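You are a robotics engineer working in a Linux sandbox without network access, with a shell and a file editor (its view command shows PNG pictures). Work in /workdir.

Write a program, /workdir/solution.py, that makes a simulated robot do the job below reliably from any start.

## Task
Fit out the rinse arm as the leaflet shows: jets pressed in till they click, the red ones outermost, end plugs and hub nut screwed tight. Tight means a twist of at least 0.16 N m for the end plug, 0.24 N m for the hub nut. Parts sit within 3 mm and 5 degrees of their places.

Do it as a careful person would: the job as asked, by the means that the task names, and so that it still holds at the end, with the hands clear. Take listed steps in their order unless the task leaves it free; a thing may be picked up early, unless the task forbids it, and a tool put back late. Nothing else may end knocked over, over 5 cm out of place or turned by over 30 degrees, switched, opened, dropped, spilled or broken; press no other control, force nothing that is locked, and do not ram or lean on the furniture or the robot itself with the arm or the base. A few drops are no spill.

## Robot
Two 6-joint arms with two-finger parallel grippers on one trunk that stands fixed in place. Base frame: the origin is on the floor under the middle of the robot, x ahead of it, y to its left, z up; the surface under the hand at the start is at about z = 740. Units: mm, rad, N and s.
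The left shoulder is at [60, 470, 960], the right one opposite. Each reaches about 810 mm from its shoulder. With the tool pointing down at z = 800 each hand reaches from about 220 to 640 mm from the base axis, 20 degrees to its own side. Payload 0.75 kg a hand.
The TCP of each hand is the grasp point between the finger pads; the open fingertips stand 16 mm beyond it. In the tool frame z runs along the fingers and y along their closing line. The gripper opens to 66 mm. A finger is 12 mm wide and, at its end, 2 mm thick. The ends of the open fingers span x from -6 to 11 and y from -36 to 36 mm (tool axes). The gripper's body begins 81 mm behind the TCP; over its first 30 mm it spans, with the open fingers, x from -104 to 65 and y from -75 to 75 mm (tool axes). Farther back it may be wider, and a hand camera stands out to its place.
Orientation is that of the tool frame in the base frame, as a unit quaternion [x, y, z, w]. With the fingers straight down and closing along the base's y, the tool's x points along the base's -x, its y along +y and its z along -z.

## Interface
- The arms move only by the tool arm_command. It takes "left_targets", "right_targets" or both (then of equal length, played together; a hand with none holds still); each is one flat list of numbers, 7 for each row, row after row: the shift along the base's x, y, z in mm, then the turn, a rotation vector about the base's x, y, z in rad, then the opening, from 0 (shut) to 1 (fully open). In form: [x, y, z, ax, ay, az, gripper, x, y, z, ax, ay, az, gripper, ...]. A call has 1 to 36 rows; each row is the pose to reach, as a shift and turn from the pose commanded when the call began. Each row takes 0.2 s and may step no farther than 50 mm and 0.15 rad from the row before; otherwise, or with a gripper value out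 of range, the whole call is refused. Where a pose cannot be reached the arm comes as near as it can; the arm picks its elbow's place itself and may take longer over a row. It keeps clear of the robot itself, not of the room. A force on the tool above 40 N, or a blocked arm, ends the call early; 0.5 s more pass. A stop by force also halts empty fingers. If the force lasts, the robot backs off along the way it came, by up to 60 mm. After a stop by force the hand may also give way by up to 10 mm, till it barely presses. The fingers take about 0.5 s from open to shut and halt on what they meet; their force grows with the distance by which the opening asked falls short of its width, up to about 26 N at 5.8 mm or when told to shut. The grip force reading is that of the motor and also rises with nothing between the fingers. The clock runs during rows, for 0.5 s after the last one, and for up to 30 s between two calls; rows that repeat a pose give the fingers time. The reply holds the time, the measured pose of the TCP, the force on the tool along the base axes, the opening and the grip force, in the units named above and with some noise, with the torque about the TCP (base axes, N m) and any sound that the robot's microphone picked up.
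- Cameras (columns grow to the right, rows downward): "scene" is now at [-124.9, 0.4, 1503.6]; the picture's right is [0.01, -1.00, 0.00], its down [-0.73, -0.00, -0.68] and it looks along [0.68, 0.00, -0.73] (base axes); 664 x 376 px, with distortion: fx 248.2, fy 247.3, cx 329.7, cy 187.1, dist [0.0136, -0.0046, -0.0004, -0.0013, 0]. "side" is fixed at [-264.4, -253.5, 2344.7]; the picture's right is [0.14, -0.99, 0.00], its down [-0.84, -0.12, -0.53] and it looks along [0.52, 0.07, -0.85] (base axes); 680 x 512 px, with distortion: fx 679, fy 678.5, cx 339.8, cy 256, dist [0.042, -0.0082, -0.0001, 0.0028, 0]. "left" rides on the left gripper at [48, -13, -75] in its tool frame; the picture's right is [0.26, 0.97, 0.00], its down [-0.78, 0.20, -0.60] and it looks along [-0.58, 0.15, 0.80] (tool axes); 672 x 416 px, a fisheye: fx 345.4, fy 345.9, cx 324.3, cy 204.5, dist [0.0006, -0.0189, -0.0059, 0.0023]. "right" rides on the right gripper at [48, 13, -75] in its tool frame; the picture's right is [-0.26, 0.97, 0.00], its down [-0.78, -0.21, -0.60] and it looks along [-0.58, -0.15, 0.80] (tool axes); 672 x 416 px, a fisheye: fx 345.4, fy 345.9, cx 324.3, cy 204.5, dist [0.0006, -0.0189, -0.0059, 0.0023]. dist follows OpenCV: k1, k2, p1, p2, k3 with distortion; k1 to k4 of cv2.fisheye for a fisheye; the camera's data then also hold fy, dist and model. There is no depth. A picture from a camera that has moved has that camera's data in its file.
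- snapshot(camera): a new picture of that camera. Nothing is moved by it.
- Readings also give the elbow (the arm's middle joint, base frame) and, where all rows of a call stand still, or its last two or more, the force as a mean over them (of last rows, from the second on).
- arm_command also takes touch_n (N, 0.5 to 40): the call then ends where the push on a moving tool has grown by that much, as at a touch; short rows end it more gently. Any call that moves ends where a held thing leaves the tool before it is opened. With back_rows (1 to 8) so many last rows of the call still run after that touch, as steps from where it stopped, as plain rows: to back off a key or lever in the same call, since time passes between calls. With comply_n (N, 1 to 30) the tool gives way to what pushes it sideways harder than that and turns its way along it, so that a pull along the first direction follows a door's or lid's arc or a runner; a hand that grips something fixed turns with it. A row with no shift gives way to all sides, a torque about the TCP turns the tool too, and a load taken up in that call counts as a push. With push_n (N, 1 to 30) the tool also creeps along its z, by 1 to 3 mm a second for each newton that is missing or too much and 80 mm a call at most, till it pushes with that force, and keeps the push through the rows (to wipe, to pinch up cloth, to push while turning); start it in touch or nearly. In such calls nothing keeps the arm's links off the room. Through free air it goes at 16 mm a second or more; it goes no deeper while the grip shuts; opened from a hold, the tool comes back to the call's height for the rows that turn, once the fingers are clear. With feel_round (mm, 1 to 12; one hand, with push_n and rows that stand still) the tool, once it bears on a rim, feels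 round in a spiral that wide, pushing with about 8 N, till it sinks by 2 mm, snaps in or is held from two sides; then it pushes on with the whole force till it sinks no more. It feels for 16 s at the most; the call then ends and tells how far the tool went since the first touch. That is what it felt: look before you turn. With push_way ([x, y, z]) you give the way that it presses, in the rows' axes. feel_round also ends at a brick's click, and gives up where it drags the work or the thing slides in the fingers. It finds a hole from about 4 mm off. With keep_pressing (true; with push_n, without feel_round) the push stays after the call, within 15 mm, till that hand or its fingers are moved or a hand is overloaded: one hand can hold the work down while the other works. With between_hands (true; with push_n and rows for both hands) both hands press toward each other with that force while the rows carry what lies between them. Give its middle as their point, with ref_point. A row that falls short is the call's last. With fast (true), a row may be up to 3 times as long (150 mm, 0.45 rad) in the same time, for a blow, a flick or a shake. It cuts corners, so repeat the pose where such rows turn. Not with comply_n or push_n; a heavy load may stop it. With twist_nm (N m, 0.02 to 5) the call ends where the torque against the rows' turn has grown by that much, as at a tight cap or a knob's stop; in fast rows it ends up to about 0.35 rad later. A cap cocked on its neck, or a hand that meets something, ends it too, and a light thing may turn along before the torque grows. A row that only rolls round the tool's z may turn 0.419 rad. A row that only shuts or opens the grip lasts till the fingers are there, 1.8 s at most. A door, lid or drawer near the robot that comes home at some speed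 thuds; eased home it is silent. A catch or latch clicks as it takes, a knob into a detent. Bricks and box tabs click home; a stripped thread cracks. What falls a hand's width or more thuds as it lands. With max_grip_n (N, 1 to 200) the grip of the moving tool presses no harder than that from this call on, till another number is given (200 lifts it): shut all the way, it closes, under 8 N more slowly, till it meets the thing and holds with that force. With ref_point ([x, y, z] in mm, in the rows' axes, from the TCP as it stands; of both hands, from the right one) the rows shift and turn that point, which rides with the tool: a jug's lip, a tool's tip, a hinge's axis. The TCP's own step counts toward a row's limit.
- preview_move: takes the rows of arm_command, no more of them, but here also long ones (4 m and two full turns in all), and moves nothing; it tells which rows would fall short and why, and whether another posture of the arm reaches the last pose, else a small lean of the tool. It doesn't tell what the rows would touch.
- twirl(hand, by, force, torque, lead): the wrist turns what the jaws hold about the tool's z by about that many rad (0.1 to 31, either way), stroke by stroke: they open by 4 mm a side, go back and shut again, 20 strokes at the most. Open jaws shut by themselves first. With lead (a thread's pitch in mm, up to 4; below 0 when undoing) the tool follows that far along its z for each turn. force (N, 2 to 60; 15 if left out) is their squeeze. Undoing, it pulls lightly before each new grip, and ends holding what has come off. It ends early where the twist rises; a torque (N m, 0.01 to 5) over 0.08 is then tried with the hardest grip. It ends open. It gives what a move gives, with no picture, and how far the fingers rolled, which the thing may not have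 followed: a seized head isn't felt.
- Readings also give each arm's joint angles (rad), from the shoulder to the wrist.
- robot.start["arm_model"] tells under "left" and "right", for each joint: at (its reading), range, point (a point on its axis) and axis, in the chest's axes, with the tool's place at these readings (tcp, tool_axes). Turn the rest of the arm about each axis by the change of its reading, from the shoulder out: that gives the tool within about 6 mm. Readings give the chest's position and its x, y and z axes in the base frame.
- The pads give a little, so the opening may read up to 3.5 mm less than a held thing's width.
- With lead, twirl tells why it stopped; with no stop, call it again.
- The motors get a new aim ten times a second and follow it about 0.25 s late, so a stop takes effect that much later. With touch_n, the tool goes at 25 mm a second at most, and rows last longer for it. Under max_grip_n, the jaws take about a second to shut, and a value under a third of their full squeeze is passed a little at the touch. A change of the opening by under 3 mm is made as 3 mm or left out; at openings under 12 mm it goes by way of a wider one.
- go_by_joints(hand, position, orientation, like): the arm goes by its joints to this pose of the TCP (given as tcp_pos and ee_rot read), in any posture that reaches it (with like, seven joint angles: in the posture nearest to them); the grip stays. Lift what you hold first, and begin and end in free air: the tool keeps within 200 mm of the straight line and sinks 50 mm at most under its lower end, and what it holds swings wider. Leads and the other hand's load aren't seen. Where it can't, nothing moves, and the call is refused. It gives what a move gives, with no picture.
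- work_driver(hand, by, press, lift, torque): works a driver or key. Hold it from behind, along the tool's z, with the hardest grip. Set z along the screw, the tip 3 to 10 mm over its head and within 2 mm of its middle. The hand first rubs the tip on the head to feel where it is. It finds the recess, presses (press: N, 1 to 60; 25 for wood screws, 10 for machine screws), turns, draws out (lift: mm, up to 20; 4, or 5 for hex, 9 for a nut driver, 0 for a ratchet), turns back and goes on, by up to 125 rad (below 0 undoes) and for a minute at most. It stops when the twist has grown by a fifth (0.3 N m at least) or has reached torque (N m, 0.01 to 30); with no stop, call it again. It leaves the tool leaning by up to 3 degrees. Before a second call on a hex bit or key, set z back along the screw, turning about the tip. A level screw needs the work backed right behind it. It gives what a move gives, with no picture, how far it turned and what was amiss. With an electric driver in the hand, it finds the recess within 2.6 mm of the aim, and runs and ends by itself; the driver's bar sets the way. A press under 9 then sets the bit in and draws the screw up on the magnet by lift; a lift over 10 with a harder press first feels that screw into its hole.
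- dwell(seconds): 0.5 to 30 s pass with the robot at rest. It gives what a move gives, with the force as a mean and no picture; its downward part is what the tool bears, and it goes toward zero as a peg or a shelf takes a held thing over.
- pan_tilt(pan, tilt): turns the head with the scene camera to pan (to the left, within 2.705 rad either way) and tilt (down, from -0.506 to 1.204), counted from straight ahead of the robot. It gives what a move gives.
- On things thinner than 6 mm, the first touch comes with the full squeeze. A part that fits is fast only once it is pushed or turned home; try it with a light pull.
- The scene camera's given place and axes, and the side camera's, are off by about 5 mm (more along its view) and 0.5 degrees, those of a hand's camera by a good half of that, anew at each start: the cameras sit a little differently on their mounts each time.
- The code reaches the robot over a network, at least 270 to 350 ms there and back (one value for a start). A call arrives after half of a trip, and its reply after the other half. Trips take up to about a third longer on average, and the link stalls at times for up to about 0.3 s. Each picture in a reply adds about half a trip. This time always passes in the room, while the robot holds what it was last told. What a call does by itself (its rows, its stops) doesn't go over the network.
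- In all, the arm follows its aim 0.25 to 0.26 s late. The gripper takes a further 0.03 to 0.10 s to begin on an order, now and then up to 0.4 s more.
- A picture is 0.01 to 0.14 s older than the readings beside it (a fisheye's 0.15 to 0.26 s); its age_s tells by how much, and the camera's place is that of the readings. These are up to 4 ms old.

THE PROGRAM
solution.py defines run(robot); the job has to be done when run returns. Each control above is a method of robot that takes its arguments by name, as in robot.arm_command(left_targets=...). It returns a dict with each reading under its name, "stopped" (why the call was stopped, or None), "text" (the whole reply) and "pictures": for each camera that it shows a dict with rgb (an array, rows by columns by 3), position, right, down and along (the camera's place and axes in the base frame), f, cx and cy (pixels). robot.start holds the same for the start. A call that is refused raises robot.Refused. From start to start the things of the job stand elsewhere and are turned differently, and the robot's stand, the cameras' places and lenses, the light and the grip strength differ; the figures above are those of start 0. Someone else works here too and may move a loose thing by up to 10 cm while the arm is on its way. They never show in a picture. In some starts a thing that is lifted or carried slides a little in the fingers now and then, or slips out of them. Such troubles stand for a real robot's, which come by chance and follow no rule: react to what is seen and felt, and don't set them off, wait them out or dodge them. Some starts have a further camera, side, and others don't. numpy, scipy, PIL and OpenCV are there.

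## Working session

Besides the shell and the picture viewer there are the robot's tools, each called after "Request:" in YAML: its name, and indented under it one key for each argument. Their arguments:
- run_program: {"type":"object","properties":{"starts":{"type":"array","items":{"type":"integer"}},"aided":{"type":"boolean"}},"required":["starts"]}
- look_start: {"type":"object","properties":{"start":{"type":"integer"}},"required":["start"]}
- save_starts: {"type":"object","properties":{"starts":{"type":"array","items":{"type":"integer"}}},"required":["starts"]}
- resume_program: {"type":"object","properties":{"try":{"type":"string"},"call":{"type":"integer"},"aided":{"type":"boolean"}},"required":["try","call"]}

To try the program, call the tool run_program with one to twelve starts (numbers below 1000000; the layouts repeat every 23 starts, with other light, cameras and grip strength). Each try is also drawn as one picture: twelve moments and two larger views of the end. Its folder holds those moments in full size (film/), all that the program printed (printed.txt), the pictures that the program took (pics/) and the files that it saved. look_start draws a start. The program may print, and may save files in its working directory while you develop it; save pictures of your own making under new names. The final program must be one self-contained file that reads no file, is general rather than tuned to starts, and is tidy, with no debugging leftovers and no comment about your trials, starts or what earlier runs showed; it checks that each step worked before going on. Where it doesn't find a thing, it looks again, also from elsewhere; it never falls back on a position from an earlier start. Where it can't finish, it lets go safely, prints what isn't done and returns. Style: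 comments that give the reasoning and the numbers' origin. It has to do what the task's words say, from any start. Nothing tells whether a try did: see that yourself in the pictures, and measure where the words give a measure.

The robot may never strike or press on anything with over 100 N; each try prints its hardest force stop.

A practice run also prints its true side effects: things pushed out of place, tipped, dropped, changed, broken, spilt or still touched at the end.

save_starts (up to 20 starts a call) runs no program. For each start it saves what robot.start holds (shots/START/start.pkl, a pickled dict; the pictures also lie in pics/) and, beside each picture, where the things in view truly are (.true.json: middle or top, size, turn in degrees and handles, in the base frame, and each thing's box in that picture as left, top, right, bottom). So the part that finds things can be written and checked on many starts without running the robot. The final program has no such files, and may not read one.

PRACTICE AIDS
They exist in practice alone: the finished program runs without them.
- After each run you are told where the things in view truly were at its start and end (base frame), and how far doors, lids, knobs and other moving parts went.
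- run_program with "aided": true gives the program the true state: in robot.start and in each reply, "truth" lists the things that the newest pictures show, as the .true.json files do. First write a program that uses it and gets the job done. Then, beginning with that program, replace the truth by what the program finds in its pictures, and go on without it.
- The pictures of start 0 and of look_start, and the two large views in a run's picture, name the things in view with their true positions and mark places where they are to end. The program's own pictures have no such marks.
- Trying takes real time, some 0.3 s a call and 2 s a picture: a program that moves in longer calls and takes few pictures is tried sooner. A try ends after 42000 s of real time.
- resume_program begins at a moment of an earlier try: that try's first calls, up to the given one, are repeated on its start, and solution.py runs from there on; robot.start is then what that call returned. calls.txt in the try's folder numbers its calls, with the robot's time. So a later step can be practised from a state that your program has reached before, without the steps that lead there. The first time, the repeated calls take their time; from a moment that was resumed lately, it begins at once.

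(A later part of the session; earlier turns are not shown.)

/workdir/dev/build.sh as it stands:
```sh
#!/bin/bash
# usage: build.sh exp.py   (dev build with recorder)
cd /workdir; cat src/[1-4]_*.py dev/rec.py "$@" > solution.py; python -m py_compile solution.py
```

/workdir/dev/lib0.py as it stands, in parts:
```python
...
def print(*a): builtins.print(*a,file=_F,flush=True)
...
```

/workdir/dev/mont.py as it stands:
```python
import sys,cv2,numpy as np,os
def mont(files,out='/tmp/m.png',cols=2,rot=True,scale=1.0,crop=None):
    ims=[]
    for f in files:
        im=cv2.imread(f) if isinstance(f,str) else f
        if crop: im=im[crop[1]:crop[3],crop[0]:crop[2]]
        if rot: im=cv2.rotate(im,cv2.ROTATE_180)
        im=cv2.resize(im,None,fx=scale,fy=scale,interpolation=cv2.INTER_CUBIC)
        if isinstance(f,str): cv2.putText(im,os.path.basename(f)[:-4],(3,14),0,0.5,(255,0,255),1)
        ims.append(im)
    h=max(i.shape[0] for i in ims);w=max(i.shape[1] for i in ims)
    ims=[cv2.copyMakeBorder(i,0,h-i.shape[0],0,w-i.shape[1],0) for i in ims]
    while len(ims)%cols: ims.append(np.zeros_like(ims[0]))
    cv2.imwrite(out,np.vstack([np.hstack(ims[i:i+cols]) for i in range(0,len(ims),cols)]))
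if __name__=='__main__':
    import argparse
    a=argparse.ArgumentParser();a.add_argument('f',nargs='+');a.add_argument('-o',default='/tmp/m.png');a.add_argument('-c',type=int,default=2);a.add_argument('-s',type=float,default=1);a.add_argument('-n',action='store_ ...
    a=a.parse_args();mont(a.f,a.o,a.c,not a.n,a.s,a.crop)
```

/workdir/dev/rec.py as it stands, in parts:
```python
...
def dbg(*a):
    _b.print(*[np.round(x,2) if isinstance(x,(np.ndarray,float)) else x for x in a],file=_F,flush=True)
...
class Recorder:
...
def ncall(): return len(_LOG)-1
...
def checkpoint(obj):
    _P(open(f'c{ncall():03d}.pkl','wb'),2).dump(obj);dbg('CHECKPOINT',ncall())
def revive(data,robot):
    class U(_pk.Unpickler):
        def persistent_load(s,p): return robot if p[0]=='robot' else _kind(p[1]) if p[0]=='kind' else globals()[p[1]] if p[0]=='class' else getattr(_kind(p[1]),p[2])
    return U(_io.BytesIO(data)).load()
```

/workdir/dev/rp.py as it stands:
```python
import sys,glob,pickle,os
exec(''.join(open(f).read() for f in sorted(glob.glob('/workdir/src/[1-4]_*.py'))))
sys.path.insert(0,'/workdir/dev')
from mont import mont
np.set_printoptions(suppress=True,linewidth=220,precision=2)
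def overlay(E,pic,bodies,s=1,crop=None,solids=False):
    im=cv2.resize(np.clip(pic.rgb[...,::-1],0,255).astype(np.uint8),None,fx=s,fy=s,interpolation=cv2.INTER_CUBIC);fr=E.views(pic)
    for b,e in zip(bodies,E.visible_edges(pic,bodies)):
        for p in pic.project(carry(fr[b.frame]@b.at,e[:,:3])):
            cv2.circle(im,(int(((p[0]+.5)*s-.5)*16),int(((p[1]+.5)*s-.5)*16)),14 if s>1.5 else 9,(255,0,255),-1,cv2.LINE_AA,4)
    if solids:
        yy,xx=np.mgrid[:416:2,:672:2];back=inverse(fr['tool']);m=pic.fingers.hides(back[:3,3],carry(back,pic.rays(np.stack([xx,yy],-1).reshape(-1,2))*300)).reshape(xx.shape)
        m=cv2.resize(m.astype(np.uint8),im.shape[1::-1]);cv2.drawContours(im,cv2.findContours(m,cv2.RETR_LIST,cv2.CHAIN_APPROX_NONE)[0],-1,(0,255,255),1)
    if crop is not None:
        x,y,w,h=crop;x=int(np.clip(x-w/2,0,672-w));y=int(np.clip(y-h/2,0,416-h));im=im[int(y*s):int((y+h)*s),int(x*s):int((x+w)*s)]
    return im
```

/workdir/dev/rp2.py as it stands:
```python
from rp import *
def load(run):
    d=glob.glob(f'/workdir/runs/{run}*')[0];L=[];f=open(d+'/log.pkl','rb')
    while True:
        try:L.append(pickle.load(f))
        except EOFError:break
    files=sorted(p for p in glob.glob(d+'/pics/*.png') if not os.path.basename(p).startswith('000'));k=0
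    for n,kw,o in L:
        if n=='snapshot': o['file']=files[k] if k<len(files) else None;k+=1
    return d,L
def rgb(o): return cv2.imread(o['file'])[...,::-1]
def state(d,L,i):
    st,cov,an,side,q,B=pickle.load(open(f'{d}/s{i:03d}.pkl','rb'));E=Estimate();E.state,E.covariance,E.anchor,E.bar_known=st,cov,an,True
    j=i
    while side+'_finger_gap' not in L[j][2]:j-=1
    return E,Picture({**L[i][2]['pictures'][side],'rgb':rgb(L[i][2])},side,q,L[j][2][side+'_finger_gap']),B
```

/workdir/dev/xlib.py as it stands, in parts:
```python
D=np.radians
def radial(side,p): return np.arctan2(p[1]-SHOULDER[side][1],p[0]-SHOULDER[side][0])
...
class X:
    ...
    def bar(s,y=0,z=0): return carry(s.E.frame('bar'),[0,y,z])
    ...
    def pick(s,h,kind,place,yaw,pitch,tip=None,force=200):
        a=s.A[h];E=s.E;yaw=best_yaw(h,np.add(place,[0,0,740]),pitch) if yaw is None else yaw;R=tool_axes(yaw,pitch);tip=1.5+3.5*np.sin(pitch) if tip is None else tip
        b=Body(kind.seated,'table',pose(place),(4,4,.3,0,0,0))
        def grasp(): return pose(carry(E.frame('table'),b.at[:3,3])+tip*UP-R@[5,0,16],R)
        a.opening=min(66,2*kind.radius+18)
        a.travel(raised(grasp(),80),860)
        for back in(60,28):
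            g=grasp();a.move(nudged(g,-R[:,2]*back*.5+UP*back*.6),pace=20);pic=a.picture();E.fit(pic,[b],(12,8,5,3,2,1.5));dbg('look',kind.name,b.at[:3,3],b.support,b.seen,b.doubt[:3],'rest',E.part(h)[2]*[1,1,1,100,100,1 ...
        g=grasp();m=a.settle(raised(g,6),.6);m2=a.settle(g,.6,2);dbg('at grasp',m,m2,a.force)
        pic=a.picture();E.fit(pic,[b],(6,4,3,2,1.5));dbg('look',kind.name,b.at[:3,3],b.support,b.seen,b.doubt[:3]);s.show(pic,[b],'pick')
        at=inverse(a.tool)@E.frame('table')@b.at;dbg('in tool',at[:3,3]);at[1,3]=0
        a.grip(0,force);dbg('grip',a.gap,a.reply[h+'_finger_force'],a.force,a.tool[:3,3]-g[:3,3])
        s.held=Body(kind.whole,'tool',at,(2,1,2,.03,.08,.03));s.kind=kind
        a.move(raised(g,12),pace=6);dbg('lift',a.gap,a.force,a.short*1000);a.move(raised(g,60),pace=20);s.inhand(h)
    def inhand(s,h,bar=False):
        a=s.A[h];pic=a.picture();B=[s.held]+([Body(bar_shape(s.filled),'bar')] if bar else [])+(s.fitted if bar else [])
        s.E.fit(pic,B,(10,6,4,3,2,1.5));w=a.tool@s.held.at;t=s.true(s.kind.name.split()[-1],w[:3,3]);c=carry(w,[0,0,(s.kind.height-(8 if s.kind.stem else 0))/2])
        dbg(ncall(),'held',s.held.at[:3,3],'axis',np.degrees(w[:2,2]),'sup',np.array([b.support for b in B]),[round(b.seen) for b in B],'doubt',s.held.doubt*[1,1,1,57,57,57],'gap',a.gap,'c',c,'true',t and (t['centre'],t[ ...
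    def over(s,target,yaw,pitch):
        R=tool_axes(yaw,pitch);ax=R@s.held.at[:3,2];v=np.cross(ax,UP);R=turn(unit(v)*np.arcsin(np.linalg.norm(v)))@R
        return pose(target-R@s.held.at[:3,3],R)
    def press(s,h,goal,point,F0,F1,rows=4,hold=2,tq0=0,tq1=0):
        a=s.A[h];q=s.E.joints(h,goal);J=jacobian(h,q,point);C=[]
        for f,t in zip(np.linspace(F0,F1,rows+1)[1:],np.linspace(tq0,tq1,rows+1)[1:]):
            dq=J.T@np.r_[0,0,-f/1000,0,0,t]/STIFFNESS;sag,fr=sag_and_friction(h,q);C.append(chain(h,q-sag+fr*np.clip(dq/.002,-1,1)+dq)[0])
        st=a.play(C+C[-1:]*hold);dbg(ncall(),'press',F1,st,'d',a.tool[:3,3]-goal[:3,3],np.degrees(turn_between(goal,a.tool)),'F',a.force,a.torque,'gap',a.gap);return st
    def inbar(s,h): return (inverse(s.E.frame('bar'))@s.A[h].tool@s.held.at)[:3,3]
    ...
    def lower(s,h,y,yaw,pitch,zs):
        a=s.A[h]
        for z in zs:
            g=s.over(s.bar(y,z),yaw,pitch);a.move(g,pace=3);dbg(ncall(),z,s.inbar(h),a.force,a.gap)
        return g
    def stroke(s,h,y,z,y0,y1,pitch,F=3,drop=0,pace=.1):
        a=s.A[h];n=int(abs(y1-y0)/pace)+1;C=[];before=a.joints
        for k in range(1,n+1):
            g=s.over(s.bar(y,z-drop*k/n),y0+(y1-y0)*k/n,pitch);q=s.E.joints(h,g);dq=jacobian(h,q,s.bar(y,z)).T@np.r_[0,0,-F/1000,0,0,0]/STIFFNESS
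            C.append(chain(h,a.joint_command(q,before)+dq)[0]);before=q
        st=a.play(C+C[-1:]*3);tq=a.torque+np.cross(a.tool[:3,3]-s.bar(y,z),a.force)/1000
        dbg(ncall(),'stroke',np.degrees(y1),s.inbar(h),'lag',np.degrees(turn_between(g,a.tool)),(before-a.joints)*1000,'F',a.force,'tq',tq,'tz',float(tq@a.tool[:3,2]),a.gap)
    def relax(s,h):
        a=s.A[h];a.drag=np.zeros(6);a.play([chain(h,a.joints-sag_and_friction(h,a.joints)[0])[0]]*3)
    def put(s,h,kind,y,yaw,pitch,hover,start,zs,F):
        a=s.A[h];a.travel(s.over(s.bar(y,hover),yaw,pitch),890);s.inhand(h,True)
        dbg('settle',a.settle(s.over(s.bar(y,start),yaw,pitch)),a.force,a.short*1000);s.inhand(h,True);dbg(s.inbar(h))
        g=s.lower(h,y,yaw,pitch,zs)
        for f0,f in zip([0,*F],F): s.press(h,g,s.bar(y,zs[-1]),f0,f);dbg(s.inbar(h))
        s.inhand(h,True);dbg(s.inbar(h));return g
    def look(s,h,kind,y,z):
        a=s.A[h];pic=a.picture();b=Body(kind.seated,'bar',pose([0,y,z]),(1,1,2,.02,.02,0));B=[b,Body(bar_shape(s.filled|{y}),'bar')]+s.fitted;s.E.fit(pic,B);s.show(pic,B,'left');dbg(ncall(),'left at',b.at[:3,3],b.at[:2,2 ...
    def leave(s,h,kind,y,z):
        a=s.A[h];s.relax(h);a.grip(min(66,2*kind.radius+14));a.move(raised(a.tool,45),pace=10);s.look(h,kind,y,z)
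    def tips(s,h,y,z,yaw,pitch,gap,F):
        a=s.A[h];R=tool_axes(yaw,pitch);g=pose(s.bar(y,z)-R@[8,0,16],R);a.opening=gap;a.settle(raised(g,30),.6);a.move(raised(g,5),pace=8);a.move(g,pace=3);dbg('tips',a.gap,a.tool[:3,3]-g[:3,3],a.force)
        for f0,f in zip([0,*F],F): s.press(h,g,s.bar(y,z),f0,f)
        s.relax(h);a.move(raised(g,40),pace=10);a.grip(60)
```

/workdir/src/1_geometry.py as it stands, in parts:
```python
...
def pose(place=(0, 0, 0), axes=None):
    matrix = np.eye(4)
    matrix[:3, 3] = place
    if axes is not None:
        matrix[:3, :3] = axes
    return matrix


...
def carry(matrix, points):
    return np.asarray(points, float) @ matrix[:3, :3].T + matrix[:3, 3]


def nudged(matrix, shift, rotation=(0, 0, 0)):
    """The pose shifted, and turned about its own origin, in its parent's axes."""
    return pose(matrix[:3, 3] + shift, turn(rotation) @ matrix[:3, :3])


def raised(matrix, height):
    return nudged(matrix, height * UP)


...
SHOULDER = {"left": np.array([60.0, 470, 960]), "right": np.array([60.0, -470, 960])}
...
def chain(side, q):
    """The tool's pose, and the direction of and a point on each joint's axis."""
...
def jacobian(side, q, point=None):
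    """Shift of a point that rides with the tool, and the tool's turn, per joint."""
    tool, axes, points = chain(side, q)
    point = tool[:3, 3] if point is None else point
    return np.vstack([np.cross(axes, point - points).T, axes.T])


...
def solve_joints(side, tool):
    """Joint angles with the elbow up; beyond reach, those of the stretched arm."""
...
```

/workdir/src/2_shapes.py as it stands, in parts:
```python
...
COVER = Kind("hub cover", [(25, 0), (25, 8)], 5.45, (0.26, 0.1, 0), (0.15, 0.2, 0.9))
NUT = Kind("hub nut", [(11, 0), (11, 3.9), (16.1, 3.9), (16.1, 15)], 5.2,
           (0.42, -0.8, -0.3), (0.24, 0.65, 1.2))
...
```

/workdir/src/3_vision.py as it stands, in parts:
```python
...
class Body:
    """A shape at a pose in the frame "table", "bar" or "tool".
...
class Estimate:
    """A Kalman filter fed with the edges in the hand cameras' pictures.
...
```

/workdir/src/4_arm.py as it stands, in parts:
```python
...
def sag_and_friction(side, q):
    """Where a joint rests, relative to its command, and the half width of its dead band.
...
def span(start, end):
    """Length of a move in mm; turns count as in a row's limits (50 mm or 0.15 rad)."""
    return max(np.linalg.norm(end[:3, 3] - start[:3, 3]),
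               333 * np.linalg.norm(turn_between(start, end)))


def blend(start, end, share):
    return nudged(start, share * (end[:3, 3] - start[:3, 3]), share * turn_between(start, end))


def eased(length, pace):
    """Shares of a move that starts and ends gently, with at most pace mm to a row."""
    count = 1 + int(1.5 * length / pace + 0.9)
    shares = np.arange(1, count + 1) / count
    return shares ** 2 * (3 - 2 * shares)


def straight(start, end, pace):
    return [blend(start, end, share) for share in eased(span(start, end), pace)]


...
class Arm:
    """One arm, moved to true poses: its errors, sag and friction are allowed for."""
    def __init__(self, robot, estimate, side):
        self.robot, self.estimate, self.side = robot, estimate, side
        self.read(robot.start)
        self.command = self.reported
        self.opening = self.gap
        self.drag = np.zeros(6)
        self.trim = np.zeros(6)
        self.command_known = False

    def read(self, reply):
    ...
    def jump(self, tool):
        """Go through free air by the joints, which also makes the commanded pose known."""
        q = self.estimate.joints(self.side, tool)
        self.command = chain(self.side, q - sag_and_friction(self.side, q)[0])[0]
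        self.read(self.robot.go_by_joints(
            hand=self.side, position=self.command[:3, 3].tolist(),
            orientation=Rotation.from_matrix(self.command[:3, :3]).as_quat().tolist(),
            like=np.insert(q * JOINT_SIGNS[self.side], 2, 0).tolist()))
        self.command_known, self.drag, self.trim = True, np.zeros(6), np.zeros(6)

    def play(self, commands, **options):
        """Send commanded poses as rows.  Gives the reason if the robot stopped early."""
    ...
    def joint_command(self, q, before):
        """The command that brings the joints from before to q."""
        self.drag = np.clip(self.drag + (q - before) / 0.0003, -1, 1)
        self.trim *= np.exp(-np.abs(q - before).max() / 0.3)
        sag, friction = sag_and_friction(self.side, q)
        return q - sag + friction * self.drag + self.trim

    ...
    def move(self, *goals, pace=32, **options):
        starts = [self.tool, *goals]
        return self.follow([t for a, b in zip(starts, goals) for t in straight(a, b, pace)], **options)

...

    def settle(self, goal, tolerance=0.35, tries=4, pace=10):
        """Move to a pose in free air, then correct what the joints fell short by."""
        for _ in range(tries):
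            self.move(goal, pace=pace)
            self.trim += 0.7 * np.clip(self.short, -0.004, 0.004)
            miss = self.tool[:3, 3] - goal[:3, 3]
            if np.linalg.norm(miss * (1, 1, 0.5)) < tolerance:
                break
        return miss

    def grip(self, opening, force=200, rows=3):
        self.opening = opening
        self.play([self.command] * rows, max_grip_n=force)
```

```bash
cd /workdir; python - <<'E'
p='/workdir/src/4_arm.py';s=open(p).read()
a=s.index('    def settle(');b=s.index('    def grip(')
s=s[:a]+'''    def nudge(self, step):
        """Turn some joints a little.  The others' commands stay, so friction holds them."""
        friction = sag_and_friction(self.side, self.joints)[1]
        # Most of the dead band is crossed at a reversal; too much would overshoot.
        drag = np.where(step * self.drag < 0, 0.6 * np.sign(step), self.drag)
        drag = np.where((step != 0) & (np.abs(drag) < 0.6), 0.6 * np.sign(step), drag)
        q = solve_joints(self.side, self.command) + step + friction * (drag - self.drag)
        self.drag = drag
        rows = eased(span(self.command, chain(self.side, q)[0]), 6)
        start, end = self.command, chain(self.side, q)[0]
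        return self.play([blend(start, end, share) for share in rows] + [end])

    def steps_to(self, point, target):
        """Joint steps that take a point (tool frame) to a target.

        The shoulder's lift makes the height; the base and wrist joints, which stick
        least, make the rest.
        """
        at = carry(self.tool, point)
        slopes = jacobian(self.side, self.joints, at)[:3]
        freedom = np.array([0.5, 100, 0, 1, 1, 0])
        step = freedom * np.linalg.lstsq(slopes * freedom, target - at, rcond=None)[0]
        return step, slopes

    def line_up(self, point, target, tolerance):
        """Correct sideways, till the shoulder's lift alone would lead to the target."""
        for _ in range(8):
            step, slopes = self.steps_to(point, target)
            step[1] = 0
            miss = np.linalg.norm(slopes @ step)
            if miss < tolerance:
                break
            step[np.linalg.norm(slopes * step, axis=0) < 0.35 * miss] = 0
            self.nudge(step * max(1, 0.45 / miss))
        return miss

    def sink(self, point, height):
        """Lower a point (tool frame) by the shoulder's lift alone."""
        at = carry(self.tool, point)
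        rate = jacobian(self.side, self.joints, at)[2, 1]
        return self.nudge(np.eye(6)[1] * (height - at[2]) / rate)

    def relax(self):
        """Take all push off the tool where it stands."""
        self.drag = np.zeros(6)
        sag = sag_and_friction(self.side, self.joints)[0]
        self.play(straight(self.command, chain(self.side, self.joints - sag)[0], 12))

'''+s[b:]
s=s.replace("        self.trim = np.zeros(6)\n","").replace("self.command_known, self.drag, self.trim = True, np.zeros(6), np.zeros(6)","self.command_known, self.drag = True, np.zeros(6)")
s=s.replace("        self.trim *= np.exp(-np.abs(q - before).max() / 0.3)\n","").replace(" + self.trim","")
open(p,'w').write(s)
p='/workdir/dev/xlib.py';s=open(p).read()
s=s.replace("g=grasp();m=a.settle(raised(g,6),.6);m2=a.settle(g,.6,2);dbg('at grasp',m,m2,a.force)","g=grasp();P=np.array([5.,0,16]);T=carry(g,P);a.move(raised(g,8),pace=10);m=a.line_up(P,T,.6);a.sink(P,T[2]+2);a.sink(P,min(T[2],carry(a.tool,P)[2]-.01));dbg('at grasp',m,carry(a.tool,P)-T,a.force)")
s=s.replace("tip=1.5+3.5*np.sin(pitch)","tip=2+3.5*np.sin(pitch)")
s=s.replace("a.drag=np.zeros(6);a.play([chain(h,a.joints-sag_and_friction(h,a.joints)[0])[0]]*3)","a.relax()")
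s=s.replace("        dbg('settle',a.settle(s.over(s.bar(y,start),yaw,pitch)),a.force,a.short*1000);s.inhand(h,True);dbg(s.inbar(h))\n",
"        a.move(s.over(s.bar(y,start+6),yaw,pitch),pace=8);P=s.held.at[:3,3];n=ncall();dbg(s.inbar(h));m=a.line_up(P,s.bar(y,start-1),.25);dbg('lined',m,ncall()-n,s.inbar(h));a.sink(P,s.bar(y,start)[2]);dbg(s.inbar(h));a.sink(P,s.bar(y,start-4)[2]);dbg(s.inbar(h),a.force);s.inhand(h,True);dbg(s.inbar(h))\n")
s=s.replace("a.settle(raised(g,30),.6);","a.move(raised(g,30));")
s+='''def resume(robot,path):
    r=Recorder(robot);s=revive(open(path,'rb').read(),r);s.r=r;return s
'''
open(p,'w').write(s)
E
cat > dev/e5.py <<'E'
def run(robot):
    s=resume(robot,'/workdir/runs/013_start0/c179.pkl');h='right';a=s.A[h];yaw=radial(h,s.bar());p=D(25)
    g=s.lower(h,0,yaw,p,(30,24,21,19));s.press(h,g,s.bar(0,19),0,5);dbg(s.inbar(h));s.inhand(h,True);s.leave(h,COVER,0,21);s.fitted.append(Body(COVER.seated,'bar',pose([0,0,21])))
    p=D(22);s.pick(h,NUT,[599,-435,0],None,p,tip=6.5);yaw0=yaw;yaw=yaw0+D(50);checkpoint(s)
    s.put(h,NUT,0,yaw,p,56,43,(37,35),(3,));checkpoint(s)
    for k in range(3):
        z=s.inbar(h)[2];s.stroke(h,0,z,yaw0+D(50),yaw0,p);s.stroke(h,0,z,yaw0,yaw0-D(50),p);s.inhand(h,True);z=s.inbar(h)[2]
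        a.relax();a.grip(44);s.stroke(h,0,z,yaw0-D(50),yaw0+D(50),p,0);s.look(h,NUT,0,z);a.grip(0)
    checkpoint(s)
E
dev/build.sh dev/xlib.py dev/e5.py; sed -n '178,182p' runs/013_start0/calls.txt | cut -c1-150
```

```text
178 352.8 s arm_command
179 353.2 s snapshot
```

Request:
resume_program:
  try: "013_start0"
  call: 179
  aided: true

```text
start 0: the program ran to its end; ended at 503 s after 68 calls; force stops 0; side effects: ra cover is still touched; ra arm is still touched; picture: runs/014_start0/film.png
truly, at the start (base frame, mm): bearing bush middle [490.0, 129.0, 750.0], turned -87.0 degrees; hub seal middle [687.0, 166.0, 744.0], turned -125.0 degrees; hub cover middle [687.0, -425.0, 744.0], turned -95.0 degrees; red drive jet middle [386.0, -105.0, 760.0], turned -88.0 degrees; blue fan jet middle [384.0, -60.0, 760.0], turned -88.0 degrees; blue fan jet middle [388.0, -150.0, 760.0], turned -88.0 degrees; blue fan jet middle [396.0, -284.0, 760.0], turned -93.0 degrees; blue fan jet middle [398.0, -239.0, 760.0], turned -93.0 degrees; red drive jet middle [394.0, -329.0, 760.0], turned -93.0 degrees; end plug middle [382.0, -5.0, 759.0], turned -88.0 degrees; end plug middle [391.0, -384.0, 759.0], turned -93.0 degrees; hub nut middle [599.0, -435.0, 747.0], turned -127.0 degrees; left jet rack middle [385.0, -75.0, 748.0], turned -88.0 degrees; right jet rack middle [395.0, -314.0, 748.0], turned -93.0 degrees; rinse arm middle [585.0, -150.0, 785.0], turned -90.0 degrees
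truly, at the end (base frame, mm): bearing bush middle [585.0, -149.0, 785.0], turned -82.0 degrees; hub seal middle [584.0, -149.0, 789.0], turned 166.0 degrees; hub cover middle [584.0, -149.0, 799.0], turned -73.0 degrees; red drive jet middle [386.0, -105.0, 760.0], turned -88.0 degrees; blue fan jet middle [384.0, -60.0, 760.0], turned -88.0 degrees; blue fan jet middle [388.0, -150.0, 760.0], turned -88.0 degrees; blue fan jet middle [396.0, -284.0, 760.0], turned -93.0 degrees; blue fan jet middle [398.0, -239.0, 760.0], turned -93.0 degrees; red drive jet middle [394.0, -329.0, 760.0], turned -93.0 degrees; end plug middle [382.0, -5.0, 759.0], turned -88.0 degrees; end plug middle [391.0, -384.0, 759.0], turned -93.0 degrees; hub nut middle [599.0, -434.0, 747.0], turned -127.0 degrees; rinse arm middle [585.0, -149.0, 785.0], turned -90.0 degrees; left jet rack middle [385.0, -75.0, 748.0], turned -88.0 degrees; leaflet middle [846.0, -74.0, 873.0], turned -92.0 degrees; right jet rack middle [395.0, -314.0, 748.0], turned -93.0 degrees
```

```bash
cd /workdir; cat > dev/lg.sh <<'E'
#!/bin/bash
cut -c1-235 /workdir/runs/$1_*/log.txt | grep -v '^calib\|^yaw\|^lift\|^in tool' | sed -e 's/doubt \[[^]]*\]//' -e 's/rest .*//' -e "s/'size.*'tilt'//" -e 's/  */ /g'
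E
chmod +x dev/lg.sh; dev/lg.sh 014 | head -32
```

```text
1 30 [-0.33 -0.31 28.95] [2.8 1. 2.8] 48.4
2 24 [-0.3 -0.22 22.1 ] [ 1.2 -0.2 2.3] 48.4
3 21 [ 0.19 0.1 21.18] [ 0.3 -0.2 4.5] 48.4
4 19 [ 0.76 0.47 21.02] [-1.1 -2.2 7.8] 48.4
5 press 5 None d [0.59 0.25 1.85] [-0.17 -0.24 0.7 ] F [-3. -0.7 9.7] [-0.03 -0.25 0.06] gap 48.4
[ 0.64 0.22 20.85]
6 held [ 5.3 0.1 17.48] axis [ 0.07 -0.01] sup [0.9 0.85 0. 0.72] [896, 1161, 0, 256] gap 48.4 c [ 585.38 -146.87 797.83] true ([586.0, -149.0, 799.0], 0) 
10 left at [ 0.46 -0.03 21.11] [0.12 0.1 ] 0.95 {'name': 'hub cover', 'centre': [586.0, -149.0, 799.0], : 0, 'foot_top_z': [795.0, 803.0]}
look hub nut [ 600.74 -432.74 -0.09] 0.94 518.98 [1.35 1.32 0.29] 
look hub nut [ 600.85 -432.75 -0.07] 0.95 627.56 [1.25 1.24 0.26] 
at grasp 0.42 [ 1.86 -0.22 -0.32] [-6. -0.6 3.4]
look hub nut [ 600.92 -432.64 0.04] 0.95 770.67 [1.19 1.2 0.24]
grip 29.0 25.3 [-4.5 -1.1 2.8] [ 1.89 -0.42 -0.66]
 >> 22 stopped in row 7 (right hand): the held thing left the tool; the commanded pose is now the measured one
24 held [13.68 2.53 20.68] axis [19.84 -1.24] sup [0.02] [392] gap 0.0 c [ 595.61 -428.62 801.26] true ([599.0, -434.0, 747.0], 0) 
CHECKPOINT 24
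28 held [14.03 2.42 21.97] axis [-1.69 2.88] sup [0.15 0.7 0. 0. 0.69] [375, 216, 0, 5, 593] gap 0.0 c [ 584.71 -146.18 833.38] true ([599.0, -434.0, 747.0], 0) 
[-0.12 -1.03 47.34]
lined 0.69 8 [ 0.87 -0.24 47.02]
[ 1.44 -0.13 46.79]
[-0.34 0.1 38.83] [-4. -1.9 2.2]
40 held [14.03 4.41 22.22] axis [-1.12 -1.9 ] sup [0.25 0.67 0. 0.49 0.94] [431, 190, 0, 52, 630] gap 0.0 c [ 582.55 -147.08 819.23] true ([599.0, -434.0, 747.0], 0) 
[-2.34 0.52 39.17]
41 37 [-1.1 -2.3 35.06] [-15.8 -4.8 1.9] 0.0
42 35 [ 0.56 -1.27 34.4 ] [-10.2 -3.8 1.5] 0.0
43 press 3 None d [ -1.53 -7.49 -12.3 ] [-2.12 0.01 0.58] F [4.6 1.4 2.1] [-0.09 0.17 0.19] gap 0.0
[-1.66 -8.48 22.53]
44 held [11.94 4.46 21. ] axis [ 1.67 -3.24] sup [0.28 0.72 0. 0.69 0.93] [238, 326, 0, 263, 541] gap 0.0 c [ 584.21 -155.44 805.29] true ([599.0, -434.0, 747.0], 0) 
[-0.99 -7.66 24.91]
CHECKPOINT 44
45 stroke 31.61 [ 1.52 -2.62 24.23] lag [-0.37 -0.22 0.35] [ 4.78 -1.58 1.09 -0.39 -0.68 13.56] F [12.9 5.5 -3. ] tq [-0.14 0.53 0.19] tz -0.01 0.0
46 stroke -18.39 [ 1.19 -4.23 24.08] lag [ 0.45 0.47 -0.48] [ 10.27 3.14 -5.15 -13.83 5.05 6.76] F [-7.2 -9.1 6.3] tq [ 0.35 -0.22 0.12] tz 0.13 0.0
```

```bash
cd /workdir/dev; cat > /tmp/a.py <<'E'
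import sys;sys.path.insert(0,'/workdir/dev')
from rp2 import *
d,L=load('014')
for i in range(15,26):
    n,k,o=L[i]
    if n=='snapshot':print(i,n);continue
    T=np.reshape(k.get('right_targets',[0]*7),(-1,7))
    print(i,n,round(o['t'],1),len(T),T[-1],{a:b for a,b in k.items() if 'targets' not in a and a!='like'},o['right_finger_gap'],o['right_finger_force'],np.array(o['right_tcp_pos']),np.array(o['right_force']))
print(np.reshape(L[22][1]['right_targets'],(-1,7))[:,2]);print(L[22][2]['text'][-400:])
E
python /tmp/a.py | cut -c1-260; ls ../runs/014_start0/{pics,film}; python mont.py ../runs/014_start0/o020* ../runs/014_start0/o024* -s 0.55
```

```text
15 snapshot
16 arm_command 383.7 7 [  5.54  -3.35 -21.63  -0.     0.    -0.     0.76] {} 50.2 0.2 [ 597.4 -436.8  769.6] [-10.2  -1.    3.9]
17 arm_command 385.4 4 [ 3.26  1.25  1.22  0.01 -0.02  0.    0.76] {} 50.2 0.0 [ 600.6 -437.2  770.5] [-8.3 -1.4  3.5]
18 arm_command 387.1 4 [-2.23 -0.25 -6.63 -0.    0.01 -0.    0.76] {} 50.2 0.2 [ 600.9 -437.2  765.6] [-4.1 -0.9  3.8]
19 arm_command 388.5 3 [-1.27 -0.14 -3.68 -0.    0.01 -0.    0.76] {} 50.2 0.1 [ 599.5 -437.5  761.6] [-6.  -0.6  3.4]
20 snapshot
21 arm_command 390.9 3 [0. 0. 0. 0. 0. 0. 0.] {'max_grip_n': 200} 29.0 25.3 [ 599.6 -437.7  761.5] [-4.5 -1.1  2.8]
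22 arm_command 393.3 7 [-0.85  1.71 25.31 -0.   -0.01 -0.    0.  ] {} 0.0 20.5 [ 597.9 -437.1  774.8] [ 2.3 -0.1  0.7]
23 arm_command 395.6 7 [ 1.46 -0.39 56.97  0.   -0.01  0.    0.  ] {} 0.0 20.2 [ 595.1 -436.6  818.9] [ 0.5  1.  -7.1]
24 snapshot
25 arm_command 398.6 7 [-5.38  0.39 68.02  0.    0.01  0.    0.  ] {} 0.0 20.9 [ 593.5 -436.   886.4] [ 1.6  0.4 -7.1]
[15.83 17.24 20.93 24.01 25.31 25.31 25.31]
right_joint angles: [0.113, 0.7, 0.0, 1.56, -0.279, 0.546, 0.63]
right_elbow: [297.0, -443.2, 1151.3]
right joints allow a turn about the tool's z of: [2.443, -3.665]
chest position: [-0.0, -0.0, 960.0]
chest axes: [[1.0, 0.0, 0.0], [0.0, 1.0, 0.0], [0.0, 0.0, 1.0]]
head pan, tilt: [0.005, 0.82]
stopped in row 7 (right hand): the held thing left the tool; the commanded pose is now the measured one
../runs/014_start0/film:
00_0s.png
01_28s.png
02_56s.png
03_79s.png
04_102s.png
05_132s.png
06_166s.png
07_213s.png
08_266s.png
09_333s.png
10_413s.png
11_503s.png

../runs/014_start0/pics:
217_right.json
217_right.png
223_right.json
223_right.png
228_right.json
228_right.png
231_right.json
231_right.png
233_right.json
233_right.png
238_right.json
238_right.png
243_right.json
243_right.png
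247_right.json
247_right.png
260_right.json
260_right.png
264_right.json
264_right.png
268_right.json
268_right.png
272_right.json
272_right.png
277_right.json
277_right.png
281_right.json
281_right.png
286_right.json
286_right.png
290_right.json
290_right.png
```

```bash
cd /workdir; sed -n '201,204p' runs/014_start0/calls.txt; cat > dev/e5.py <<'E'
def run(robot):
    s=resume(robot,'/workdir/runs/014_start0/c024.pkl');h='right';a=s.A[h];yaw=radial(h,s.bar())
    p=D(22);s.pick(h,NUT,[599,-435,0],None,p,tip=6.5);yaw0=yaw;yaw=yaw0+D(50);checkpoint(s)
    if a.gap<5: return
    s.put(h,NUT,0,yaw,p,56,43,(37,35),(3,));checkpoint(s)
    for k in range(4):
        z=s.inbar(h)[2];s.stroke(h,0,z,yaw0+D(50),yaw0,p);s.stroke(h,0,z,yaw0,yaw0-D(50),p);s.inhand(h,True);z=s.inbar(h)[2]
        a.relax();a.grip(44);s.stroke(h,0,z,yaw0-D(50),yaw0+D(50),p,0);s.look(h,NUT,0,z);a.grip(0)
    checkpoint(s)
E
dev/build.sh dev/xlib.py dev/e5.py
```

```text
201 393.3 s arm_command
202 395.6 s arm_command
203 396.0 s snapshot
204 398.6 s arm_command
```

Request:
resume_program:
  try: "014_start0"
  call: 203
  aided: true

```text
start 0: the program ran to its end; ended at 529 s after 66 calls; force stops 0; side effects: ra nut is still touched; picture: runs/015_start0/film.png
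truly, at the start (base frame, mm): bearing bush middle [490.0, 129.0, 750.0], turned -87.0 degrees; hub seal middle [687.0, 166.0, 744.0], turned -125.0 degrees; hub cover middle [687.0, -425.0, 744.0], turned -95.0 degrees; red drive jet middle [386.0, -105.0, 760.0], turned -88.0 degrees; blue fan jet middle [384.0, -60.0, 760.0], turned -88.0 degrees; blue fan jet middle [388.0, -150.0, 760.0], turned -88.0 degrees; blue fan jet middle [396.0, -284.0, 760.0], turned -93.0 degrees; blue fan jet middle [398.0, -239.0, 760.0], turned -93.0 degrees; red drive jet middle [394.0, -329.0, 760.0], turned -93.0 degrees; end plug middle [382.0, -5.0, 759.0], turned -88.0 degrees; end plug middle [391.0, -384.0, 759.0], turned -93.0 degrees; hub nut middle [599.0, -435.0, 747.0], turned -127.0 degrees; left jet rack middle [385.0, -75.0, 748.0], turned -88.0 degrees; right jet rack middle [395.0, -314.0, 748.0], turned -93.0 degrees; rinse arm middle [585.0, -150.0, 785.0], turned -90.0 degrees
truly, at the end (base frame, mm): hub seal middle [585.0, -150.0, 789.0], turned 166.0 degrees; hub cover middle [585.0, -150.0, 799.0], turned -71.0 degrees; red drive jet middle [386.0, -105.0, 760.0], turned -88.0 degrees; blue fan jet middle [384.0, -60.0, 760.0], turned -88.0 degrees; blue fan jet middle [388.0, -150.0, 760.0], turned -88.0 degrees; blue fan jet middle [396.0, -284.0, 760.0], turned -93.0 degrees; blue fan jet middle [398.0, -239.0, 760.0], turned -93.0 degrees; red drive jet middle [394.0, -329.0, 760.0], turned -93.0 degrees; end plug middle [382.0, -5.0, 759.0], turned -88.0 degrees; end plug middle [391.0, -384.0, 759.0], turned -93.0 degrees; hub nut middle [584.0, -150.0, 818.0], turned -40.0 degrees; rinse arm middle [585.0, -150.0, 785.0], turned -90.0 degrees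; left jet rack middle [385.0, -75.0, 748.0], turned -88.0 degrees; leaflet middle [846.0, -74.0, 873.0], turned -92.0 degrees; right jet rack middle [395.0, -314.0, 748.0], turned -93.0 degrees
```

```bash
cd /workdir; dev/lg.sh 015
```

```text
look hub nut [ 597.56 -431.76 -0.09] 0.94 532.38 [1.21 1.19 0.27] 
look hub nut [ 597.62 -431.73 -0.06] 0.94 635.77 [1.15 1.14 0.25] 
at grasp 0.16 [ 1.76 0.5 -0.49] [-8. -2.3 2.9]
look hub nut [ 597.6 -431.9 0.02] 0.93 767.95 [1.11 1.12 0.24]
grip 29.0 25.9 [-3.5 0.4 2.2] [ 1.9 0.14 -0.67]
16 held [ 8.61 -0.13 20.73] axis [ 0.88 -0.31] sup [0.93] [622] gap 29.0 c [ 594.29 -431.8 804.56] true ([593.0, -434.0, 807.0], 1) 
CHECKPOINT 16
18 held [ 8.64 -0.18 20.69] axis [-0.32 0.51] sup [0.95 0.58 0. 0.34 0.8 ] [622, 174, 0, 37, 639] gap 29.0 c [ 584.78 -147.59 835.31] true ([585.0, -150.0, 837.0], 0) 
[-0.61 -1.09 47.04]
lined 1.14 8 [ 1.39 0.86 46.31]
[ 0.08 0.26 44.43]
[-0.44 -0.01 39.83] [-11.1 -4.7 1.5]
30 held [ 8.58 -0.17 20.8 ] axis [0.23 0.28] sup [0.93 0.75 0. 0.75 0.88] [618, 272, 0, 135, 663] gap 29.0 c [ 584.88 -147.15 819.73] true ([585.0, -150.0, 822.0], 1) 
[-0.7 0.11 39.67]
31 37 [-0.72 0.12 37.47] [-9. -3.8 4.3] 29.0
32 35 [-0.09 0.54 37.28] [-5.5 -2.8 7.5] 29.0
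33 press 3 None d [-0.52 0.58 2.19] [-0.27 -0.12 0.32] F [-11.3 -5.6 9.4] [ 0.32 -0.07 -0.17] gap 29.0
[-0.46 0.47 37.19]
34 held [ 8.58 -0.2 20.7 ] axis [-0.46 0.14] sup [0.95 0.76 0. 0.9 0.85] [623, 273, 0, 137, 645] gap 29.0 c [ 585.24 -146.79 817.48] true ([586.0, -149.0, 819.0], 0) 
[-0.13 0.48 37.35]
CHECKPOINT 34
35 stroke 31.6 [ 0.03 0.29 37.31] lag [-0.18 -0.25 0.38] [-1.38 0.72 -2.05 3.44 3.4 4.5 ] F [13.3 8.1 -3.1] tq [-0.25 0.44 0.04] tz -0.03 29.0
36 stroke -18.4 [-0.15 0.25 37.06] lag [0.12 0.1 0.35] [ 0.95 1.55 -3.4 -4.1 4.21 7.12] F [-12.3 -9.9 4.3] tq [ 0.31 -0.25 0.17] tz -0.02 29.0
37 held [ 8.62 -0.2 20.55] axis [-0.6 -0. ] sup [0.95 0.82 0. 0.96 0.75] [624, 775, 0, 138, 641] gap 29.0 c [ 585.43 -147.55 817.39] true ([585.0, -150.0, 819.0], 0) 
40 stroke 81.6 [-0.76 0.18 35.85] lag [-0.26 0.05 0.24] [-1.88 -2.11 1.55 3.85 -2.56 0.61] F [-17.8 -8.2 0.8] tq [ 0.18 -0.63 -0.07] tz -0.15 43.9
41 left at [-0.11 0.46 36.79] [-0.36 -0.03] 0.93 {'name': 'hub nut', 'centre': [585.0, -150.0, 819.0], : 0, 'foot_top_z': [811.0, 826.0]}
43 stroke 31.6 [-0.13 0.11 35.65] lag [ 0.05 -0.03 0.7 ] [ 1.55 0.69 -1.71 -7.53 1.72 17.72] F [11.4 6.4 -4.2] tq [-0.07 0.31 0.07] tz -0.02 29.0
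44 stroke -18.4 [-0.34 0.2 35.37] lag [0.2 0.2 0. ] [ 1.15 0.19 -0.37 -5.57 0.42 2.51] F [-12.5 -9.8 4.8] tq [ 0.52 -0.46 0.1 ] tz 0.14 29.0
45 held [ 7.86 -0.24 19.33] axis [-0.37 0.13] sup [0.94 0.81 0. 0.91 0.8 ] [631, 792, 0, 139, 622] gap 29.0 c [ 585.59 -147.56 817.47] true ([585.0, -150.0, 819.0], 0) 
48 stroke 81.6 [-0.51 0.05 35.95] lag [-0.13 0.04 -0.08] [-1.16 0.31 -2.6 2.15 1.61 -2.64] F [-18.3 -7.8 1.7] tq [ 0.13 -0.6 -0.05] tz -0.17 43.9
49 left at [-0.02 0.29 36.62] [-0.33 0.02] 0.95 {'name': 'hub nut', 'centre': [585.0, -150.0, 819.0], : 0, 'foot_top_z': [811.0, 826.0]}
51 stroke 31.6 [-0.48 0.05 35.64] lag [-0.06 -0.01 0.19] [-0.48 0.83 -2.4 -0.11 1.12 3.1 ] F [10.5 5.9 0. ] tq [-0.14 0.55 0.01] tz 0.06 29.0
52 stroke -18.4 [-0.73 0.13 35.56] lag [0.21 0.06 0.64] [ 1.21 7.21 -14.74 -4.95 12.72 10.26] F [-12.1 -9.1 4.3] tq [ 0.29 -0.28 0.12] tz 0.02 29.0
53 held [ 7.17 -0.17 18.41] axis [-0.25 -0.06] sup [0.98 0.77 0. 0.87 0.74] [632, 831, 0, 146, 608] gap 29.0 c [ 585.42 -147.52 817.27] true ([585.0, -150.0, 818.0], 0) 
56 stroke 81.6 [-0.53 -0.68 35.38] lag [-0.31 0.02 -0.06] [-1.09 0.89 -3.69 5.42 1.23 -3.19] F [-17.5 -7.1 0.5] tq [ 0.14 -0.56 -0.11] tz -0.09 43.9
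57 left at [-0.02 0.44 36.16] [-0.26 -0.17] 0.92 {'name': 'hub nut', 'centre': [585.0, -150.0, 818.0], : 0, 'foot_top_z': [811.0, 826.0]}
59 stroke 31.6 [-0.39 -0.07 35.51] lag [-0.18 -0.01 0.51] [-0.08 0.05 -0.27 -0.91 -1.45 9.86] F [15.7 9.4 -2.1] tq [-0.31 0.58 0.06] tz -0.03 29.0
60 stroke -18.4 [-0.39 0.29 35.25] lag [0.24 0.37 0.54] [ 2.51 0.98 -1.5 -10.58 2.44 14.69] F [-8.8 -8.5 5.1] tq [ 0.23 -0.38 0.09] tz 0.04 29.0
61 held [ 6.47 -0.18 17.61] axis [-0.46 -0.04] sup [0.94 0.8 0. 0.91 0.84] [621, 835, 0, 147, 589] gap 29.0 c [ 585.43 -147.56 817.06] true ([585.0, -150.0, 818.0], 0) 
64 stroke 81.6 [-1.13 0.19 34.98] lag [-0.22 -0.03 -0.22] [ -2.76 4.3 -10.55 4.42 7.21 -5.53] F [-16.8 -8. 1.2] tq [ 0.16 -0.59 -0.05] tz -0.15 43.9
65 left at [-0.08 0.11 35.96] [-0.3 0.19] 0.94 {'name': 'hub nut', 'centre': [585.0, -150.0, 818.0], : 0, 'foot_top_z': [810.0, 825.0]}
CHECKPOINT 66
```

```bash
cd /workdir/dev; cat > jd.py <<'E'
import sys;sys.path.insert(0,'/workdir/dev')
from rp2 import *
class R: pass
d,L=load(sys.argv[1]);r=R();r.start=L[0][2];E=Estimate();A={h:Arm(r,E,h) for h in SHOULDER};cmd={}
rng=[tuple(map(int,x.split('-'))) for x in sys.argv[2:]]
for i,(n,k,o) in enumerate(L):
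    if n=='go_by_joints': h=k['hand'];c0=cmd[h]=pose(k['position'],Rotation.from_quat(k['orientation']).as_matrix());T=[]
    elif n=='arm_command':
        h='left' if 'left_targets' in k else 'right'
        if h not in cmd: continue
        c0=cmd[h];T=np.reshape(k[h+'_targets'],(-1,7));cmd[h]=nudged(cmd[h],T[-1,:3],T[-1,3:6])
    else: continue
    a=A[h];q0=a.joints;p0=a.reported[:3,3];a.read(o);q=a.joints;sag,fr=sag_and_friction(h,q)
    dev=solve_joints(h,cmd[h])-(q-sag);dc=solve_joints(h,cmd[h])-solve_joints(h,c0)
    f=lambda v:' '.join(f'{x:5.1f}' for x in 1000*v)
    if any(a<=i<=b for a,b in rng): print(i,len(T),'dc',f(dc),'|dq',f(q-q0),'|dev',f(dev),'|dp',f((a.reported[:3,3]-p0)/1000))
E
python jd.py 015 8-11 19-31
```

```text
8 7 dc  -9.0  58.3 -24.1 -12.7 -33.6  11.8 |dq  -3.2  58.0 -22.3 -17.5 -36.7  17.0 |dev  -1.3  14.4  -3.7  -7.5  -7.4   6.2 |dp   5.2  -1.2 -21.6
9 4 dc   0.0   0.0   0.0  -0.0 -17.7   0.0 |dq  -0.3   0.4  -0.1  -7.2 -16.4  11.2 |dev  -1.0  14.0  -3.6  -0.3  -8.7  -5.0 |dp   3.1   0.3   0.9
10 4 dc   0.0  13.0   0.0   0.0   0.0  -0.0 |dq  -0.2  11.6  -0.7   4.3 -12.1 -13.9 |dev  -0.9  15.4  -2.9  -4.6   3.4   8.9 |dp   0.1   0.9  -5.3
11 3 dc   0.0   6.7   0.0  -0.0   0.0   0.0 |dq  -0.3   8.0  -1.2  -2.3   2.4   7.9 |dev  -0.5  14.0  -1.8  -2.3   1.0   1.0 |dp  -1.5  -0.7  -4.1
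19 5 dc  -7.1  14.9 -17.0   7.5  -5.7  -8.0 |dq  -2.7  17.1  -5.6   5.4  -0.6  -6.8 |dev  -3.4  13.5  -2.9  11.5  -9.0  -9.0 |dp   0.2  -0.6  -8.2
20 3 dc   0.0   0.0   0.0   0.0 -10.5   0.0 |dq  -0.0  -0.0   0.2   7.0 -22.8 -11.6 |dev  -3.4  13.5  -3.1   4.5   3.4   2.6 |dp   3.8   2.4   1.2
21 4 dc   0.0   0.0   0.0   0.0  18.8   0.0 |dq   0.0   0.7   0.4  -0.2  23.0  -0.1 |dev  -3.5  12.8  -3.5   4.7  -0.9   2.7 |dp  -4.5  -1.4  -1.4
22 4 dc   0.0   0.0   0.0   0.0 -15.3   0.0 |dq  -1.8   2.8  -7.0   0.1  -2.6  -0.0 |dev  -1.7  10.1   3.5   4.7 -13.6   2.7 |dp   2.2  -0.3   0.8
23 3 dc   4.2  -0.0   0.0  -0.0  -1.5   0.0 |dq  -0.1   0.1  -0.2   0.3  -4.1   3.5 |dev   2.6  10.0   3.7   4.3 -10.9  -0.8 |dp   0.9   0.3   0.2
24 3 dc   0.7   0.0  -0.0  -0.0   7.5   0.0 |dq   0.3   0.5   0.2  -0.6  -5.2  -0.2 |dev   3.1   9.5   3.5   4.9   1.7  -0.6 |dp   0.8   0.3  -0.3
25 3 dc   0.0   0.0  -0.0  -0.0   7.4   0.0 |dq   1.6   0.1   1.2   0.5  15.4  -0.0 |dev   1.5   9.3   2.2   4.4  -6.3  -0.5 |dp  -3.6   0.0  -1.0
26 4 dc   0.0   0.0   0.0  -0.0 -13.7   0.0 |dq   0.3   0.6   0.1  -0.0 -13.8  -1.7 |dev   1.3   8.8   2.2   4.4  -6.1   1.2 |dp   2.4   0.9   0.1
27 3 dc   0.0   0.0   0.0  -0.0   9.4   0.0 |dq   0.0   0.1   0.2  -1.9   1.2   1.7 |dev   1.2   8.6   2.0   6.3   2.1  -0.5 |dp  -0.2  -0.4  -0.3
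28 3 dc   0.0   5.4  -0.0  -0.0   0.0   0.0 |dq  -0.1   2.0   1.5  -0.2   3.4   1.8 |dev   1.3  12.0   0.4   6.5  -1.3  -2.3 |dp  -1.1  -0.5  -1.9
29 4 dc  -0.0   8.9   0.0  -0.0   0.0   0.0 |dq   0.3   5.2   5.0   0.0  -7.0   0.0 |dev   1.0  15.7  -4.5   6.5   5.7  -2.4 |dp  -0.4  -0.2  -4.6
31 5 dc  -4.8   2.0  20.2   2.0 -23.9  -7.4 |dq  -0.9   2.7   2.9   4.0  -4.5 -10.7 |dev  -2.9  15.0  12.8   4.5 -13.7   0.9 |dp  -0.1  -0.1  -2.2
```

```bash
cd /workdir/dev; cat > /tmp/a.py <<'E'
import sys;sys.path.insert(0,'/workdir/dev')
from rp2 import *
d,L=load('015')
np.set_printoptions(precision=3)
for i in range(17,33):
    n,k,o=L[i]
    if n!='snapshot': print(i,round(o['t'],1),np.array(o['left_joint angles']),np.array(o['right_joint angles']),np.array(o['right_force']),np.array(o['right_ft_torque']))
for i in (20,21,22,25): print(np.reshape(L[i][1]['right_targets'],(-1,7))[:,:6])
E
python /tmp/a.py
```

```text
17 428.7 [ 0.143 -0.222  0.     2.189  0.028  1.141  0.122] [ 0.44   0.92   0.     0.841  0.36   1.178 -1.082] [2.3 1.9 3.4] [-0.13  0.14  0.11]
19 431.4 [ 0.143 -0.222  0.     2.189  0.028  1.141  0.122] [ 0.436  0.937  0.     0.836  0.365  1.178 -1.089] [-16.5  -7.3  -0.2] [-0.17  0.17  0.11]
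20 432.9 [ 0.143 -0.222  0.     2.189  0.028  1.141  0.122] [ 0.436  0.937  0.     0.836  0.372  1.155 -1.101] [2.6 1.9 2.1] [-0.11  0.16  0.1 ]
21 434.6 [ 0.143 -0.222  0.     2.189  0.028  1.141  0.122] [ 0.436  0.937  0.     0.836  0.372  1.178 -1.101] [-17.4  -8.    0. ] [ 0.08 -0.22 -0.07]
22 436.3 [ 0.143 -0.222  0.     2.189  0.028  1.141  0.122] [ 0.435  0.941  0.     0.829  0.372  1.175 -1.101] [-15.9  -7.8   1.1] [-0.12  0.17  0.1 ]
23 437.8 [ 0.143 -0.222  0.     2.189  0.028  1.141  0.122] [ 0.435  0.941  0.     0.829  0.372  1.171 -1.098] [-13.3  -6.7   1.4] [-0.07  0.15  0.09]
24 439.3 [ 0.143 -0.222  0.     2.189  0.028  1.141  0.122] [ 0.435  0.941  0.     0.829  0.372  1.166 -1.098] [5.  2.8 2.1] [-0.13  0.17  0.07]
25 440.8 [ 0.143 -0.222  0.     2.189  0.028  1.141  0.122] [ 0.436  0.941  0.     0.831  0.372  1.182 -1.098] [-12.1  -5.7  -0.4] [ 0.05 -0.22 -0.08]
26 442.5 [ 0.143 -0.222  0.     2.189  0.028  1.141  0.122] [ 0.436  0.942  0.     0.831  0.372  1.168 -1.1  ] [-6.4 -2.6  0.6] [-0.08  0.16  0.05]
27 444.0 [ 0.143 -0.222  0.     2.189  0.028  1.141  0.122] [ 0.436  0.942  0.     0.831  0.37   1.169 -1.098] [-0.6 -0.8  0. ] [ 0.08 -0.02 -0.05]
28 445.4 [ 0.143 -0.222  0.     2.189  0.028  1.141  0.122] [ 0.436  0.944  0.     0.833  0.37   1.173 -1.096] [-16.   -7.3   0.5] [ 0.11 -0.19 -0.07]
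29 447.1 [ 0.143 -0.222  0.     2.189  0.028  1.141  0.122] [ 0.436  0.949  0.     0.838  0.37   1.166 -1.096] [-11.1  -4.7   1.5] [ 0.07 -0.24 -0.1 ]
31 449.8 [ 0.143 -0.222  0.     2.189  0.028  1.141  0.122] [ 0.436  0.951  0.     0.84   0.374  1.161 -1.107] [-9.  -3.8  4.3] [-0.19 -0.03  0.03]
32 451.7 [ 0.143 -0.222  0.     2.189  0.028  1.141  0.122] [ 0.436  0.949  0.     0.846  0.377  1.152 -1.103] [-5.5 -2.8  7.5] [-0.16 -0.22 -0.06]
[[ 0.987  0.287  0.209  0.002 -0.005 -0.002]
 [ 1.973  0.574  0.419  0.003 -0.009 -0.004]
 [ 1.973  0.574  0.419  0.003 -0.009 -0.004]]
[[-0.918 -0.269 -0.191 -0.002  0.004  0.002]
 [-2.623 -0.767 -0.546 -0.005  0.012  0.005]
 [-3.541 -1.036 -0.737 -0.006  0.016  0.007]
 [-3.541 -1.036 -0.737 -0.006  0.016  0.007]]
[[ 0.744  0.218  0.154  0.001 -0.003 -0.001]
 [ 2.126  0.623  0.439  0.004 -0.01  -0.004]
 [ 2.87   0.842  0.592  0.005 -0.013 -0.006]
 [ 2.87   0.842  0.592  0.005 -0.013 -0.006]]
[[-0.697 -0.209 -0.143 -0.001  0.003  0.001]
 [-1.395 -0.418 -0.285 -0.002  0.006  0.003]
 [-1.395 -0.418 -0.285 -0.002  0.006  0.003]]
```

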